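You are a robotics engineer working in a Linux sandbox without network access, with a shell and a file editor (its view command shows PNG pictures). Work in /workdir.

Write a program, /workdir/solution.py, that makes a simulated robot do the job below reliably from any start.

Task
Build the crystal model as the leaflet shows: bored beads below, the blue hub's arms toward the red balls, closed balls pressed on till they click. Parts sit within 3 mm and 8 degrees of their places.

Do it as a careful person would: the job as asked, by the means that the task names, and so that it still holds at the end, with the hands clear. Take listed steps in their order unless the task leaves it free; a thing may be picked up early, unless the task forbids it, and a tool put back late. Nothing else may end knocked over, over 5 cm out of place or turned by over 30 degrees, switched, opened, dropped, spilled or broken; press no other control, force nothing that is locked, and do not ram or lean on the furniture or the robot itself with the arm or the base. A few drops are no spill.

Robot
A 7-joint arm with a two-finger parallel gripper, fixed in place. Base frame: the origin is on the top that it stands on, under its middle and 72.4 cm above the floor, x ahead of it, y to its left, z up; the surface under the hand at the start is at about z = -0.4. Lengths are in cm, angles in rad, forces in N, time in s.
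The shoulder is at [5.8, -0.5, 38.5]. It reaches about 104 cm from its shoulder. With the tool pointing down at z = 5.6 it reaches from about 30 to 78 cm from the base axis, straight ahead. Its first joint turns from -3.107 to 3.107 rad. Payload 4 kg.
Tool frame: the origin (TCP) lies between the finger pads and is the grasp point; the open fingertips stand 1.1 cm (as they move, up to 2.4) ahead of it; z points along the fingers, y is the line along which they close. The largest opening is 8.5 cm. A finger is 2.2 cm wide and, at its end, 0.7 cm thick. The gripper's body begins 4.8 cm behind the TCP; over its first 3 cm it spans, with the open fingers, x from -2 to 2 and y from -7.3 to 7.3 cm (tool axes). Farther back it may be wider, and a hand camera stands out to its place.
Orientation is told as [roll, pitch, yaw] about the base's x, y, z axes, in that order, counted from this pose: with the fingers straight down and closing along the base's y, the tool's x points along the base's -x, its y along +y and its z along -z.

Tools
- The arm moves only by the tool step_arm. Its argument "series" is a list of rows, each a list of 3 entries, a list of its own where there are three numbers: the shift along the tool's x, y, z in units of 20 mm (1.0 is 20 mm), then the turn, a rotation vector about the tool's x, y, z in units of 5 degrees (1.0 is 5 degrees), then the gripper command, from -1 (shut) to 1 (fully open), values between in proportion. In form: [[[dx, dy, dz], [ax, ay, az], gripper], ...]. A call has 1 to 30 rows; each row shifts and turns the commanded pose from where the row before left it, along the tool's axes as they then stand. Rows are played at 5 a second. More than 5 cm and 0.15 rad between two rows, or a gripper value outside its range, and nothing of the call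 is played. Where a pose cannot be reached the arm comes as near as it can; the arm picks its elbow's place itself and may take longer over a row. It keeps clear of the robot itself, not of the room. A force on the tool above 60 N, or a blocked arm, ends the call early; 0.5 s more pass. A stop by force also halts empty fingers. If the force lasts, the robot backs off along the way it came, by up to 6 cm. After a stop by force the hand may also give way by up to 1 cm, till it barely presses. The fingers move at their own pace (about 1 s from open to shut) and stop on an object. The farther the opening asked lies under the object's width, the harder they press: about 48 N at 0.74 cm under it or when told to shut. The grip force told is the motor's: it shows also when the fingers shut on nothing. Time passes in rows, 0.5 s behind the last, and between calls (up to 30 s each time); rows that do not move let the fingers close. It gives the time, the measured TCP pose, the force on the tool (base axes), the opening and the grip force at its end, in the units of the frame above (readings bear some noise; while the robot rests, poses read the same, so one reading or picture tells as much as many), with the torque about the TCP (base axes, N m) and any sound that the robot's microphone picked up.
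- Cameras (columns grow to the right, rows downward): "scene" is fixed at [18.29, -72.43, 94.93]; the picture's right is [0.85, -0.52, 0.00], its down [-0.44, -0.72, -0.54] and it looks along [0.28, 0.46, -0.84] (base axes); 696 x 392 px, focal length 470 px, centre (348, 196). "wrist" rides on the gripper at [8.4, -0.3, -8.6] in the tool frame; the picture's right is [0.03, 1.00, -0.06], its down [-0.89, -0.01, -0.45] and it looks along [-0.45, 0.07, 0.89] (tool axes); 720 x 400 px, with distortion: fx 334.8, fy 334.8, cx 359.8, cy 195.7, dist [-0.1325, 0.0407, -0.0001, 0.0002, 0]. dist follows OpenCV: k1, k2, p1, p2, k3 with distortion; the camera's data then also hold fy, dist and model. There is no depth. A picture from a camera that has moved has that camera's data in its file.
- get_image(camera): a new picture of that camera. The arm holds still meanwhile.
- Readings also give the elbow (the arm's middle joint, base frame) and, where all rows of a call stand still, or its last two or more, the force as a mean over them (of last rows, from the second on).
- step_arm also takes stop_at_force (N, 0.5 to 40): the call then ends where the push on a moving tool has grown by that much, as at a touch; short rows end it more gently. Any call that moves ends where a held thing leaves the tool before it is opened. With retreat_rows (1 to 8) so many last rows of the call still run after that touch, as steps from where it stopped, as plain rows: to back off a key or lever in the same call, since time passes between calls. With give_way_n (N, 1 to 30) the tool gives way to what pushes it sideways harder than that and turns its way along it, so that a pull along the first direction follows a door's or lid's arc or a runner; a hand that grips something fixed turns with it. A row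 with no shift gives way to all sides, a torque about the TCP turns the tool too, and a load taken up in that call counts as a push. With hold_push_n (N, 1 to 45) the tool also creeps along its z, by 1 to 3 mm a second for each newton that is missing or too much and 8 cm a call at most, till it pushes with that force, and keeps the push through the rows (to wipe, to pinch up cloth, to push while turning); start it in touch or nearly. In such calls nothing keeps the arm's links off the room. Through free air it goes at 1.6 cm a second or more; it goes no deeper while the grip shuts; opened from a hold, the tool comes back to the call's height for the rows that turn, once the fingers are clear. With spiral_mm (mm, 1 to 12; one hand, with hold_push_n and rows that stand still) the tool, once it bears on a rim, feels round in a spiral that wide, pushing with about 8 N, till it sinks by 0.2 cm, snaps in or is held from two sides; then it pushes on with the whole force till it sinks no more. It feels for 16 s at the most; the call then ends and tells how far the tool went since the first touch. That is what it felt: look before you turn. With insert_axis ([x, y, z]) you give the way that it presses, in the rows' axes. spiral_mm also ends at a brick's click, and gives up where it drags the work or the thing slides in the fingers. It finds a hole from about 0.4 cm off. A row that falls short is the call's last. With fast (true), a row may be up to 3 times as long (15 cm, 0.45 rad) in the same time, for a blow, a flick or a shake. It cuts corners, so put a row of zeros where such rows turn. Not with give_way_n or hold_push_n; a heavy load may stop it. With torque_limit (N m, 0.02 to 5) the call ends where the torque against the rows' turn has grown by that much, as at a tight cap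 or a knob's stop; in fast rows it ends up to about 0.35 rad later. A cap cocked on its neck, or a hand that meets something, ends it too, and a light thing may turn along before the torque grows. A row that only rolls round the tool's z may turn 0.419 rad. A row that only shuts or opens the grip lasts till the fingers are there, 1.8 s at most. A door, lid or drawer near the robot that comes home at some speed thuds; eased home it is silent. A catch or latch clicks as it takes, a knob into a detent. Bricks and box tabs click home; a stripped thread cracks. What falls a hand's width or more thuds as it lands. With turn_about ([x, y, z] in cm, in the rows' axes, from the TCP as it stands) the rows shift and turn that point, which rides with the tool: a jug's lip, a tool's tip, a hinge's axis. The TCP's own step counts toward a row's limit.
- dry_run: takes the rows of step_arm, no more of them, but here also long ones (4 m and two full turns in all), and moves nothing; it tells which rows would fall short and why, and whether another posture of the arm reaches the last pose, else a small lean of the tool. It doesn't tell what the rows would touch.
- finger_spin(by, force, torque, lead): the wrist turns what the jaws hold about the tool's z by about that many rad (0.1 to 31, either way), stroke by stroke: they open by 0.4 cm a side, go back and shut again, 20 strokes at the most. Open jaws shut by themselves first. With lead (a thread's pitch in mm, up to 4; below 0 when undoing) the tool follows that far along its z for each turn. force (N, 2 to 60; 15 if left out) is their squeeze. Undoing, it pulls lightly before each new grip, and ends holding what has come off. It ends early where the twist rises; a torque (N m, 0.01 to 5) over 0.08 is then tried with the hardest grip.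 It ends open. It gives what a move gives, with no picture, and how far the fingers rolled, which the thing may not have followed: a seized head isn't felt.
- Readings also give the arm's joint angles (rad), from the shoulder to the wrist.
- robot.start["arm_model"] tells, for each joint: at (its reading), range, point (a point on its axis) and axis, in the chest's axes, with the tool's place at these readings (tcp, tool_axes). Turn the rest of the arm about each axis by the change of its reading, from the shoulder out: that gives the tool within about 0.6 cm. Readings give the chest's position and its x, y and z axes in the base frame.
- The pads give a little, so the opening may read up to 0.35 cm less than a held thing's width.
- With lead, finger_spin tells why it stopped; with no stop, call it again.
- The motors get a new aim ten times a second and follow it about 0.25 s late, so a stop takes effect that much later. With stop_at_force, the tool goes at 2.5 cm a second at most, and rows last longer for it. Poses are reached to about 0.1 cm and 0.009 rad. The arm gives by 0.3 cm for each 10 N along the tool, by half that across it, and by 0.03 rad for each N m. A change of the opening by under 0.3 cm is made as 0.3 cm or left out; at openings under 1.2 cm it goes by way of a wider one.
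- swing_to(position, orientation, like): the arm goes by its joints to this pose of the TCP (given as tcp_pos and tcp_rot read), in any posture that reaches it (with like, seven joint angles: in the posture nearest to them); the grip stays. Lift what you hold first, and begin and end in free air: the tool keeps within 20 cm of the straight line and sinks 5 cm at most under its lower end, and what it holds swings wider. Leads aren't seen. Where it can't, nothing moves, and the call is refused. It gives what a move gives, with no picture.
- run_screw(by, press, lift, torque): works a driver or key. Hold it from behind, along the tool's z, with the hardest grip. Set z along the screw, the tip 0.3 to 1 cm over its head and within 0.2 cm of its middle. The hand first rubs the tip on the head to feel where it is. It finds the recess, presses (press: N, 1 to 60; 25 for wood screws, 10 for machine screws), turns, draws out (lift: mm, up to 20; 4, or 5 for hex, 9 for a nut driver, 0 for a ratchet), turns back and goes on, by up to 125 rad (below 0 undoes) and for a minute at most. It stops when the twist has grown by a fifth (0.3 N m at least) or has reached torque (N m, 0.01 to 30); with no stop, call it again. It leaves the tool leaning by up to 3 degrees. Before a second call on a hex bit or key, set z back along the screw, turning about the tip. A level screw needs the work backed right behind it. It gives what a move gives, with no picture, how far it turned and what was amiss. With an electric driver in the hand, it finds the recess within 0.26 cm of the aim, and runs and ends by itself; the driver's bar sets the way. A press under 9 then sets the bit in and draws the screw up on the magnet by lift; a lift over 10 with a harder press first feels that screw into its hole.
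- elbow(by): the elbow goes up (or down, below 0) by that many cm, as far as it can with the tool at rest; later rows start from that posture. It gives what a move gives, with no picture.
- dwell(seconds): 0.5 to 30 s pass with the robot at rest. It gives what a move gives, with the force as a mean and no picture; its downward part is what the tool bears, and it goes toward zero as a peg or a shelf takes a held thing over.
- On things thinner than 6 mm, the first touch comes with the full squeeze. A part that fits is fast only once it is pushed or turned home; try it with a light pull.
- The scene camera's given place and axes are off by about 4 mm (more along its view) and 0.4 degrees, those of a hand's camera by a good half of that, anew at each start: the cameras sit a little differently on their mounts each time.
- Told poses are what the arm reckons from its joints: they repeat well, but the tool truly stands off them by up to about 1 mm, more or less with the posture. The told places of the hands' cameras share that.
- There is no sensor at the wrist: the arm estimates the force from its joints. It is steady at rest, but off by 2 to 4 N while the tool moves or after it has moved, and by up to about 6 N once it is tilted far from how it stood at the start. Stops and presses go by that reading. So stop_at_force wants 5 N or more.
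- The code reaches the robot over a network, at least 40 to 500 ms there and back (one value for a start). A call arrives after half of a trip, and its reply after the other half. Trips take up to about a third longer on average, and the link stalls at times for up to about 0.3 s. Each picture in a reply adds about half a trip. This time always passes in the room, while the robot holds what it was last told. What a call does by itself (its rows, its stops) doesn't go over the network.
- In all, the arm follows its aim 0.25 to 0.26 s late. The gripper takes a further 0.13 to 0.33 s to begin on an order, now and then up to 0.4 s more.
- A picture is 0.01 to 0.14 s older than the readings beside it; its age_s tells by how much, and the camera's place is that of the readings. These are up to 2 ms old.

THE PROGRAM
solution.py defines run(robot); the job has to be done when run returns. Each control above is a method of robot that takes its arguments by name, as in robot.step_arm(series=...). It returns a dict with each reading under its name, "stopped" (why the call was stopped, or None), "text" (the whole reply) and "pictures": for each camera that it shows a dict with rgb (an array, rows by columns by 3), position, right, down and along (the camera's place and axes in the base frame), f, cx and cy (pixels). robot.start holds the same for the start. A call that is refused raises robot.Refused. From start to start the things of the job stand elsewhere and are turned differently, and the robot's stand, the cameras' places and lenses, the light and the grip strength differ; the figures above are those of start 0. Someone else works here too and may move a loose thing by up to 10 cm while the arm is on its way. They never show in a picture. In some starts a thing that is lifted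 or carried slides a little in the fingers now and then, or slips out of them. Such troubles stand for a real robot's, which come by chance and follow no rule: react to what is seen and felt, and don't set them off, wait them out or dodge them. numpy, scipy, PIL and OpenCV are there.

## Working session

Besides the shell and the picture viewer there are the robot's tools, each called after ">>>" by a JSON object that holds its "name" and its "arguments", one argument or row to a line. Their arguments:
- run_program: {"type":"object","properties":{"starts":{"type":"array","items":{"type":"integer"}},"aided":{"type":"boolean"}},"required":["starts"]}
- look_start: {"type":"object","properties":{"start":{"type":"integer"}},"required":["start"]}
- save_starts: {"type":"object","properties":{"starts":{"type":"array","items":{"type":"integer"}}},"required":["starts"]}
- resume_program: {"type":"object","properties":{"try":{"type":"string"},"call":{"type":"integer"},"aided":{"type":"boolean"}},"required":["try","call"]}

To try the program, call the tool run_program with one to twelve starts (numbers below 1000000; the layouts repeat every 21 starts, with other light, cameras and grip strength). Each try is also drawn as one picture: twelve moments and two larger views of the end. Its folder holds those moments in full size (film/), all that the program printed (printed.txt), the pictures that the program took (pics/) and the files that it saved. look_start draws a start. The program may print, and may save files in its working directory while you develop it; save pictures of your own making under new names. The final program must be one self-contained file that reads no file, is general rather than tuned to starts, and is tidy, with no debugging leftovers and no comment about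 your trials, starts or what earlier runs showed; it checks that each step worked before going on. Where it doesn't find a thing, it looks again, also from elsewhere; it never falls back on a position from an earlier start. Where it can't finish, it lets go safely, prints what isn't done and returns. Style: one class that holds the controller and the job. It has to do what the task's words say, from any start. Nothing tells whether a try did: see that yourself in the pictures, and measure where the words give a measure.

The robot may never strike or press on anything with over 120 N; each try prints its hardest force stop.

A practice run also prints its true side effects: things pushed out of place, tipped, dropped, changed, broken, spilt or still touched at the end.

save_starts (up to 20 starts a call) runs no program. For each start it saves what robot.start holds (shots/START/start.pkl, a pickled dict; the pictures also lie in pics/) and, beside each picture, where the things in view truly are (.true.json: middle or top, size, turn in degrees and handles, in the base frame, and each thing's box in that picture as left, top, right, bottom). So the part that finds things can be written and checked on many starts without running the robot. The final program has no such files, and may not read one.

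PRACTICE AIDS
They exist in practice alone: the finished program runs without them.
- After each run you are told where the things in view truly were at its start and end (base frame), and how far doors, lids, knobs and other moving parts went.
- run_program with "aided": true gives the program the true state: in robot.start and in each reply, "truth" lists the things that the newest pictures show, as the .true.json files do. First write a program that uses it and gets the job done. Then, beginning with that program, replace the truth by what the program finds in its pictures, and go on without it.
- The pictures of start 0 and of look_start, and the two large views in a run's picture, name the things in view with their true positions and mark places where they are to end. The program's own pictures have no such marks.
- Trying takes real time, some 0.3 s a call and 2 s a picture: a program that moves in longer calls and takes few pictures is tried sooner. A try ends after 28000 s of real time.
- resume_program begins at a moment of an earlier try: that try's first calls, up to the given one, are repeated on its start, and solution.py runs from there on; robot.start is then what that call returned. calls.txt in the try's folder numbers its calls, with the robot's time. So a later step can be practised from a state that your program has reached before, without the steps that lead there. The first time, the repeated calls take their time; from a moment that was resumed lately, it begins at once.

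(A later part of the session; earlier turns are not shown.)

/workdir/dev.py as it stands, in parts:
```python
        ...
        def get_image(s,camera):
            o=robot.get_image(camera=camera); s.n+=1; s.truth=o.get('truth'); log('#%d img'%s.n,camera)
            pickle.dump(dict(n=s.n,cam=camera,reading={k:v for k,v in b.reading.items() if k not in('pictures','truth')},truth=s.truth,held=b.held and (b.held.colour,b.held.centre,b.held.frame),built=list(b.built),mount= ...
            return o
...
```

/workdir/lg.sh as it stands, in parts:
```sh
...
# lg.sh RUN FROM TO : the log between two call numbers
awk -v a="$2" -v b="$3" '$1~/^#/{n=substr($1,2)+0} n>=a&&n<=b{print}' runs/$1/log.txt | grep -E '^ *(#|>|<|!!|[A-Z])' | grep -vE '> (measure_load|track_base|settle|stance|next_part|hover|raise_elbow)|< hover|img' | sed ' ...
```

View /workdir/v/m.png

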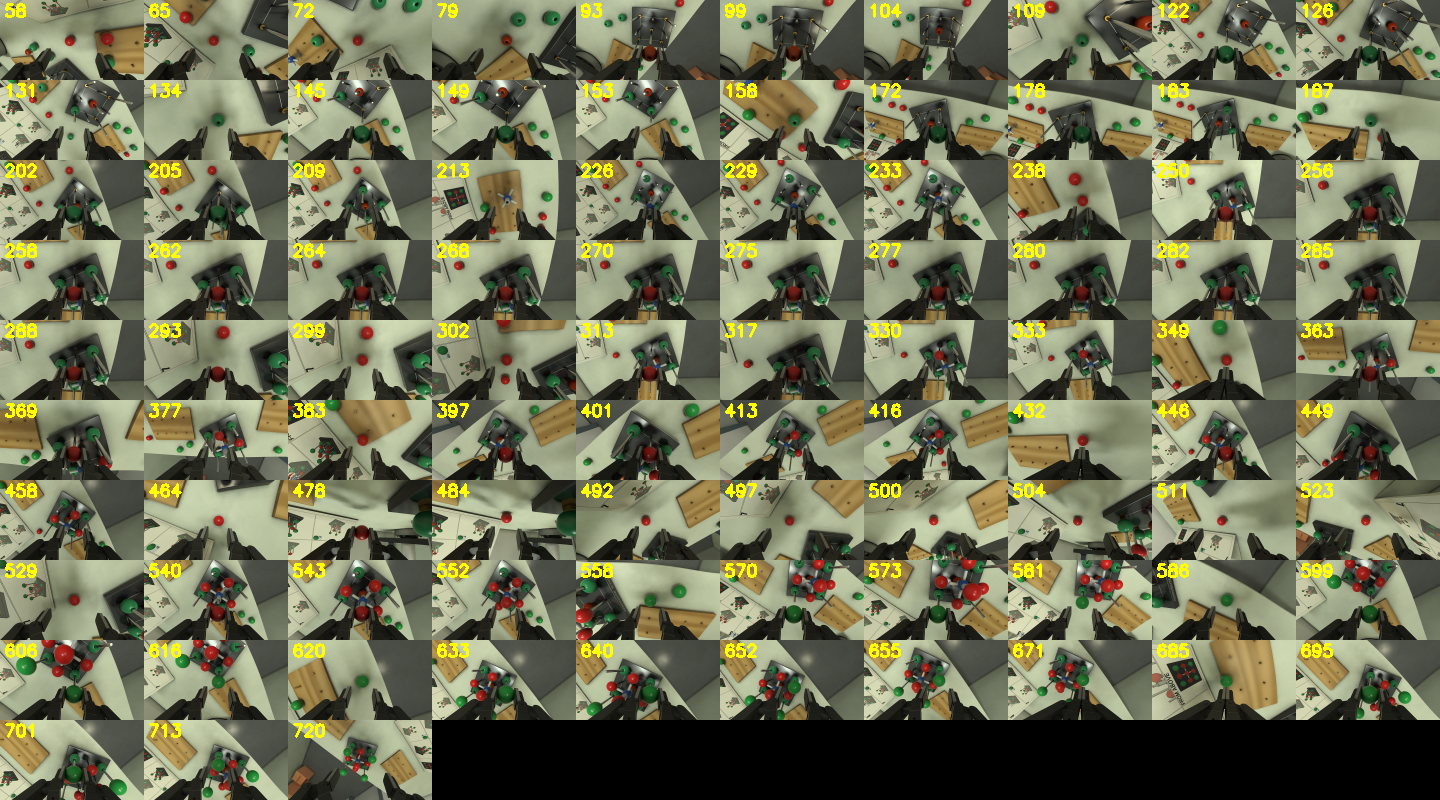

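```bash
cd /workdir && n=$(grep -n -m1 "does not go on" runs/052_start643/log.txt | cut -d: -f1); awk -v n=$n 'NR>n-175 && NR<=n' runs/052_start643/log.txt | grep -E "LOAD|BASE|AT |#[0-9]+ t|pick" | sed 's/^ *//; s/, / /g; s/  */ /g; s/STOP stopped in/STOP/' | cut -c1-125 | tail -62 | head -42; grep -m1 -A0 "mount.*leaflet" runs/052_start643/log.txt | cut -c1-100
cat > solution.py <<'E'
def run(robot):
    s=robot.start; print({k:s.get(k) for k in ('clock','tcp_pos','tcp_rot','ft_force','finger_gap','stopped','heard')})
    o=robot.get_image(camera='wrist')
    print([(t['name'],t['centre'],t['tilt']) for t in o['truth'] if 'green ball' in t['name']])
E
```

```text
#204 t318 3 [52.69 -16.97 14.38] [0.003 0.14 2.635] F [2.6 -1.3 -0.1] g 1.16 39.4 q STOP row 3: the force on the tool changed
#205 t319 1 [52.69 -16.93 13.16] [0.003 0.141 2.635] F [1.1 0.1 0.5] g 1.16 39.2 q 
#206 t320 1 [52.68 -16.93 13.15] [0.003 0.14 2.627] F [0.7 0.1 0.2] g 2.04 0.0 q 
#207 t322 3 [52.65 -16.91 20.16] [0.003 0.141 2.627] F [1.1 -2.6 0.5] g 2.04 0.0 q 
> pick <red [ 67.73 -17.53 1.16] n10 hole None d0 f1> generator
#210 t325 4 [67.66 -17.49 19.75] [-0.001 0.0 2.878] F [1.3 0.5 0.6] g 2.04 0.0 q 
#211 t327 4 [67.75 -17.52 8.55] [-0.002 0.003 2.878] F [1.7 0.4 -0.2] g 2.04 0.1 q 
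#213 t329 1 [67.74 -17.52 8.55] [-0.002 0.003 2.878] F [1.8 0.3 0.0] g 4.44 0.0 q 
#214 t332 2 [67.67 -17.54 3.52] [-0.002 0.003 2.878] F [0.0 -1.1 1.6] g 4.44 0.0 q 
#215 t333 1 [67.69 -17.53 2.52] [-0.002 0.003 2.878] F [0.5 -0.4 1.1] g 4.44 0.0 q 
#216 t335 1 [67.71 -17.53 2.57] [-0.002 0.003 2.878] F [0.3 -0.5 1.5] g 2.96 39.8 q 
#217 t336 1 [67.69 -17.56 3.52] [-0.002 0.003 2.878] F [0.3 -0.3 -0.2] g 2.96 39.5 q 
#218 t338 2 [67.8 -17.56 6.32] [-0.002 0.003 2.878] F [1.1 -0.9 1.2] g 2.96 39.5 q 
< pick True
LOAD [ 0.02 -0. 1.39] lean 0 TRUE red ball err [ 0.12 -0.06 3.73] yaw 178.0 tilt 71
#220 t340 5 [61.68 1.23 7.43] [0.004 0.003 -3.005] F [1.8 -2.4 0.1] g 2.96 39.5 q [ 0.1 1. 0.2 1.4 -0.2 0.7 0.3] 
#222 t342 6 [56.74 -14.0 19.94] [0.0 0.004 -3.005] F [1.6 -0.9 0.5] g 2.96 39.9 q [-0.2 0.7 0.2 1.5 -0.1 0.9 0.5] 
BASE [ 52.78 -17.03 -0.22] 37.71 TRUE crystal model base err [-0.02 -0.03 -0.02] yaw -52.0 tilt 0
LOAD [ 0.01 -0.04 1.38] lean 0 TRUE red ball err [ 0.05 -0.06 -0.04] yaw -159.0 tilt 71
#224 t345 3 [56.75 -14.0 12.4] [0.002 0.004 -3.005] F [0.9 -1.1 0.6] g 2.96 40.2 q 
AT [ 56.76 -13.96 11.02] TRUE red ball err [ 0.06 -0.06 -7.58] yaw -159.0 tilt 71
#225 t346 8 [56.7 -13.97 12.0] [0.002 0.002 -3.005] F [0.8 -1.3 0.4] g 2.96 39.5 q STOP row 5: the force on the tool changed 
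LOAD [0.04 0.02 1.39] lean 0 TRUE red ball err [ 0.05 -0.08 0.01] yaw -159.0 tilt 71
BASE [ 52.79 -17.03 -0.19] 37.60 TRUE crystal model base err [-0.01 -0.03 0.01] yaw -52.0 tilt 0
#227 t348 1 [56.69 -13.97 12.94] [0.002 0.004 -3.005] F [1.4 -0.6 -0.6] g 2.96 39.7 q 
LOAD [0.06 0.02 1.39] lean 0 TRUE red ball err [ 0.06 -0.09 -0.05] yaw -159.0 tilt 71
#229 t350 1 [56.71 -13.97 12.46] [-0.004 0.005 -3.012] F [2.0 -0.5 0.3] g 2.96 39.9 q 
AT [ 56.78 -13.98 11.07] TRUE red ball err [ 0.08 -0.08 -0.53] yaw -159.0 tilt 71
#230 t352 8 [56.67 -13.94 11.99] [-0.004 0.003 -3.011] F [0.5 -0.2 -0.1] g 2.96 39.9 q STOP row 6: the force on the tool chan
LOAD [0.05 0.01 1.39] lean 0 TRUE red ball err [ 0.03 -0.04 -0. ] yaw -159.0 tilt 71
BASE [ 52.77 -17.04 -0.2 ] 37.48 TRUE crystal model base err [-0.03 -0.04 0. ] yaw -52.0 tilt 0
#232 t353 1 [56.72 -13.98 12.95] [-0.002 0.005 -3.011] F [0.8 -0.2 0.7] g 2.96 39.8 q 
LOAD [0.06 0.02 1.38] lean 0 TRUE red ball err [ 0.09 -0.09 -0.03] yaw -159.0 tilt 71
#234 t355 1 [56.91 -13.93 12.46] [-0.004 0.003 -3.011] F [0.4 -1.0 0.1] g 2.96 39.6 q 
#235 t356 1 [56.89 -13.95 12.45] [-0.002 0.005 -3.011] F [0.4 -1.1 0.2] g 2.96 39.8 q 
AT [ 56.96 -13.96 11.07] TRUE red ball err [ 0.26 -0.06 -0.53] yaw -159.0 tilt 71
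#236 t358 8 [56.88 -13.95 11.99] [-0.004 0.003 -3.011] F [-0.7 -1.5 1.9] g 2.96 39.9 q STOP row 5: the force on the tool chan
LOAD [0.03 0. 1.38] lean 0 TRUE red ball err [ 0.11 -0.04 0.01] yaw -159.0 tilt 71
BASE [ 52.74 -17.04 -0.2 ] 37.65 TRUE crystal model base err [-0.06 -0.04 0. ] yaw -52.0 tilt 0
#238 t360 1 [56.9 -13.96 12.94] [-0.002 0.005 -3.012] F [-0.3 -0.3 2.2] g 2.96 39.9 q 
LOAD [0.03 0.02 1.41] lean 0 TRUE red ball err [ 0.04 -0.07 -0.07] yaw -159.0 tilt 71
#240 t361 1 [56.51 -14.01 12.46] [-0.004 0.005 -3.012] F [0.6 0.0 1.9] g 2.96 40.4 q 
 mount [0.088, -0.014, 0.076, -0.002, -0.002, 0.006, -0.087] table -0.27 base [ 52.82 -17.    -0.27 
```

>>> {"name": "resume_program", "arguments": {
  "try": "051_start643",
  "call": 613,
  "aided": true
}}

```text
start 643: the program ran to its end; ended at 876 s after 1 calls; force stops 1, the hardest at 60 N; side effects: xt green ball3 is still touched; picture: runs/053_start643/film.png
truly, at the start (base frame, cm): crystal model base middle [52.8, -17.0, 7.0], turned -52.0 degrees; green bead middle [41.1, -0.5, 1.3], turned -90.0 degrees; green bead middle [15.4, -30.9, 1.3], turned 25.0 degrees; green bead middle [48.0, -4.4, 1.3], turned 114.0 degrees; green bead middle [67.9, -3.0, 2.5], turned 105.0 degrees; red bead middle [35.8, -3.6, 1.1], turned 90.0 degrees; blue hub middle [82.1, -2.2, 4.6], turned 62.0 degrees; green ball middle [30.6, -29.1, 1.4], turned -78.0 degrees; green ball middle [36.5, -24.2, 1.4], turned 133.0 degrees; green ball middle [77.9, 6.2, 2.6], turned 114.0 degrees; green ball middle [81.9, -16.7, 1.4], turned -116.0 degrees; red ball middle [10.0, -26.4, 1.2], turned 180.0 degrees; red ball middle [57.0, 2.6, 1.2], turned 33.0 degrees; red ball middle [73.6,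 -16.7, 1.2], turned 131.0 degrees; red ball middle [67.7, -17.5, 1.2], turned 178.0 degrees; red ball middle [66.6, 4.1, 2.4], turned 75.0 degrees
truly, at the end (base frame, cm): crystal model base middle [52.7, -17.0, 7.0], turned -53.0 degrees; green bead middle [45.7, -16.1, 4.2], turned -112.0 degrees; green bead middle [59.8, -17.9, 4.2], turned 87.0 degrees; green bead middle [53.7, -10.0, 4.2], turned 80.0 degrees; green bead middle [51.8, -24.0, 4.2], turned 97.0 degrees; red bead middle [52.7, -17.0, 4.2], turned 80.0 degrees; blue hub middle [52.7, -17.1, 9.1], turned 37.0 degrees; green ball middle [45.7, -16.1, 14.2], turned -50.0 degrees; green ball middle [53.7, -10.0, 14.2], turned 159.0 degrees; green ball middle [77.9, 6.2, 2.6], turned 114.0 degrees; green ball middle [51.8, -24.0, 14.2], turned -142.0 degrees; red ball middle [55.8, -21.0, 9.2], turned -122.0 degrees; red ball middle [56.7, -14.0, 9.2], turned 26.0 degrees; red ball middle [49.7, -13.0, 9.2], turned -117.0 degrees; red ball middle [52.7, -17.0, 14.2], turned -180.0 degrees; red ball middle [48.8, -20.0, 9.2], turned -7.0 degrees
{'clock': 875.8, 'tcp_pos': [52.09, -24.07, 18.26], 'tcp_rot': [0.005, 0.012, 2.613], 'ft_force': [1.5, -0.1, 0.5], 'finger_gap': 0.0, 'stopped': 'stopped in row 1: the force on the tool passed its limit at 60 N (the readings are from after the stop); the commanded pose is now the measured one', 'heard': None}
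[('green ball', [45.7, -16.1, 14.2], 0), ('green ball', [53.7, -10.0, 14.2], 0), ('green ball', [77.9, 6.2, 2.6], 0), ('green ball', [51.8, -24.0, 14.2], 0)]
```

>>> {"name": "resume_program", "arguments": {
  "try": "051_start638",
  "call": 755,
  "aided": true
}}

```text
start 638: the program ran to its end; ended at 877 s after 1 calls; force stops 0; side effects: none; picture: runs/054_start638/film.png
truly, at the start (base frame, cm): crystal model base middle [43.7, -7.2, 7.1], turned -127.0 degrees; green bead middle [17.4, -22.4, 2.6], turned -52.0 degrees; green bead middle [8.6, -30.1, 1.4], turned 154.0 degrees; green bead middle [32.2, -24.5, 1.4], turned -130.0 degrees; green bead middle [67.1, 28.9, 1.4], turned -41.0 degrees; red bead middle [24.4, -1.4, 1.2], turned -167.0 degrees; blue hub middle [67.2, 1.2, 3.4], turned 165.0 degrees; green ball middle [13.6, -33.9, 1.5], turned -174.0 degrees; green ball middle [22.4, -30.0, 1.5], turned 93.0 degrees; green ball middle [79.6, 19.0, 1.4], turned 130.0 degrees; green ball middle [73.5, 8.0, 1.5], turned -74.0 degrees; red ball middle [23.7, -15.1, 2.5], turned -49.0 degrees; red ball middle [5.5, -31.0, 1.3], turned -130.0 degrees; red ball middle [55.7, 0.1, 2.5], turned 162.0 degrees; red ball middle [56.1, 20.9, 1.3], turned -118.0 degrees; red ball middle [51.4, 17.2, 1.3], turned 72.0 degrees
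truly, at the end (base frame, cm): crystal model base middle [43.6, -7.2, 7.1], turned -127.0 degrees; green bead middle [36.6, -8.2, 4.2], turned -9.0 degrees; green bead middle [50.6, -6.2, 4.2], turned 121.0 degrees; green bead middle [42.6, -0.2, 4.2], turned -88.0 degrees; green bead middle [44.7, -14.2, 4.2], turned -102.0 degrees; red bead middle [43.6, -7.2, 4.2], turned -164.0 degrees; blue hub middle [43.6, -7.2, 9.2], turned -126.0 degrees; green ball middle [20.1, -24.6, 2.7], turned 179.0 degrees; green ball middle [42.6, -0.2, 14.3], turned 150.0 degrees; green ball middle [45.0, 15.0, 1.5], turned -65.0 degrees; green ball middle [36.6, -8.2, 14.3], turned -94.0 degrees; red ball middle [39.6, -4.2, 9.3], turned -8.0 degrees; red ball middle [43.6, -7.2, 14.3], turned -49.0 degrees; red ball middle [46.6, -3.2, 9.3], turned 149.0 degrees; red ball middle [47.6, -10.2, 9.3], turned -128.0 degrees; red ball middle [40.6, -11.2, 9.3], turned 10.0 degrees
{'clock': 876.4, 'tcp_pos': [23.01, -19.05, 7.47], 'tcp_rot': [0.009, 0.0, 2.21], 'ft_force': [-0.8, 2.0, -0.3], 'finger_gap': 0.0, 'stopped': 'stopped in row 5: the held thing left the tool; the commanded pose is now the measured one', 'heard': None}
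[('green ball', [20.1, -24.6, 2.7], 60), ('green ball', [42.6, -0.2, 14.3], 0), ('green ball', [45.0, 15.0, 1.5], 180), ('green ball', [36.6, -8.2, 14.3], 0)]
```

```bash
cd /workdir && cp v/core_051.py solution.py
```

```text
(no output)
```

```bash
cd /workdir && cmp solution.py v/core_051.py && echo same && wc -l solution.py && python3 -c "import ast,sys; t=ast.parse(open('solution.py').read()); print([n.name for n in t.body if isinstance(n,ast.ClassDef)]); print([n.name for n in t.body if isinstance(n,ast.FunctionDef)])" && grep -nE "open\(|truth|pickle|np\.load|imread|imwrite|\.save\(" solution.py; grep -n "^import\|^from" solution.py
```

```text
same
1772 solution.py
['CrystalBuilder']
['unit', 'wrap', 'angle', 'heading', 'bearing', 'turn', 'turn_vector', 'shortest_turn', 'across', 'circle', 'globe', 'climb', 'white_gains', 'make_view', 'correct_mount', 'project', 'rays', 'at_height', 'sample', 'in_sight', 'meet', 'fit_circle', 'mask_circle', 'contrast_circle', 'edge_circle', 'fit_sphere', 'sphere_near', 'find_spheres', 'group_sightings', 'centre_of', 'calibrate', 'hole_evidence', 'find_hole', 'pixel_size', 'rod_contrast', 'placed', 'rectangle', 'line_contrast', 'slab_contrast', 'find_slabs', 'fit_board', 'find_boards', 'fit_base', 'find_base', 'find_leaflet', 'trim_leaflet', 'hub_match', 'fit_hub', 'shows_seated', 'table_height', 'spots_among', 'resting_height', 'grip_width', 'new_part', 'moved_part', 'in_hand', 'miss', 'add_sighting', 'well_seen', 'finger_joint', 'hand_spheres', 'hide', 'part_spheres', 'carried', 'wrist_and_elbow', 'wrist_joints', 'spin_of', 'reachable', 'straight_path', 'sweeping_path', 'approach', 'tool_frames', 'box_distance', 'gaps_to', 'upright_block', 'ball_blocks', 'strip_of', 'walls_round', 'roomiest', 'run']
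5:from contextlib import suppress
6:from itertools import combinations, islice, product
7:from types import SimpleNamespace as Record
9:import cv2
10:import numpy as np
11:from numpy.linalg import norm
12:from scipy.optimize import least_squares
13:from scipy.spatial.transform import Rotation
```

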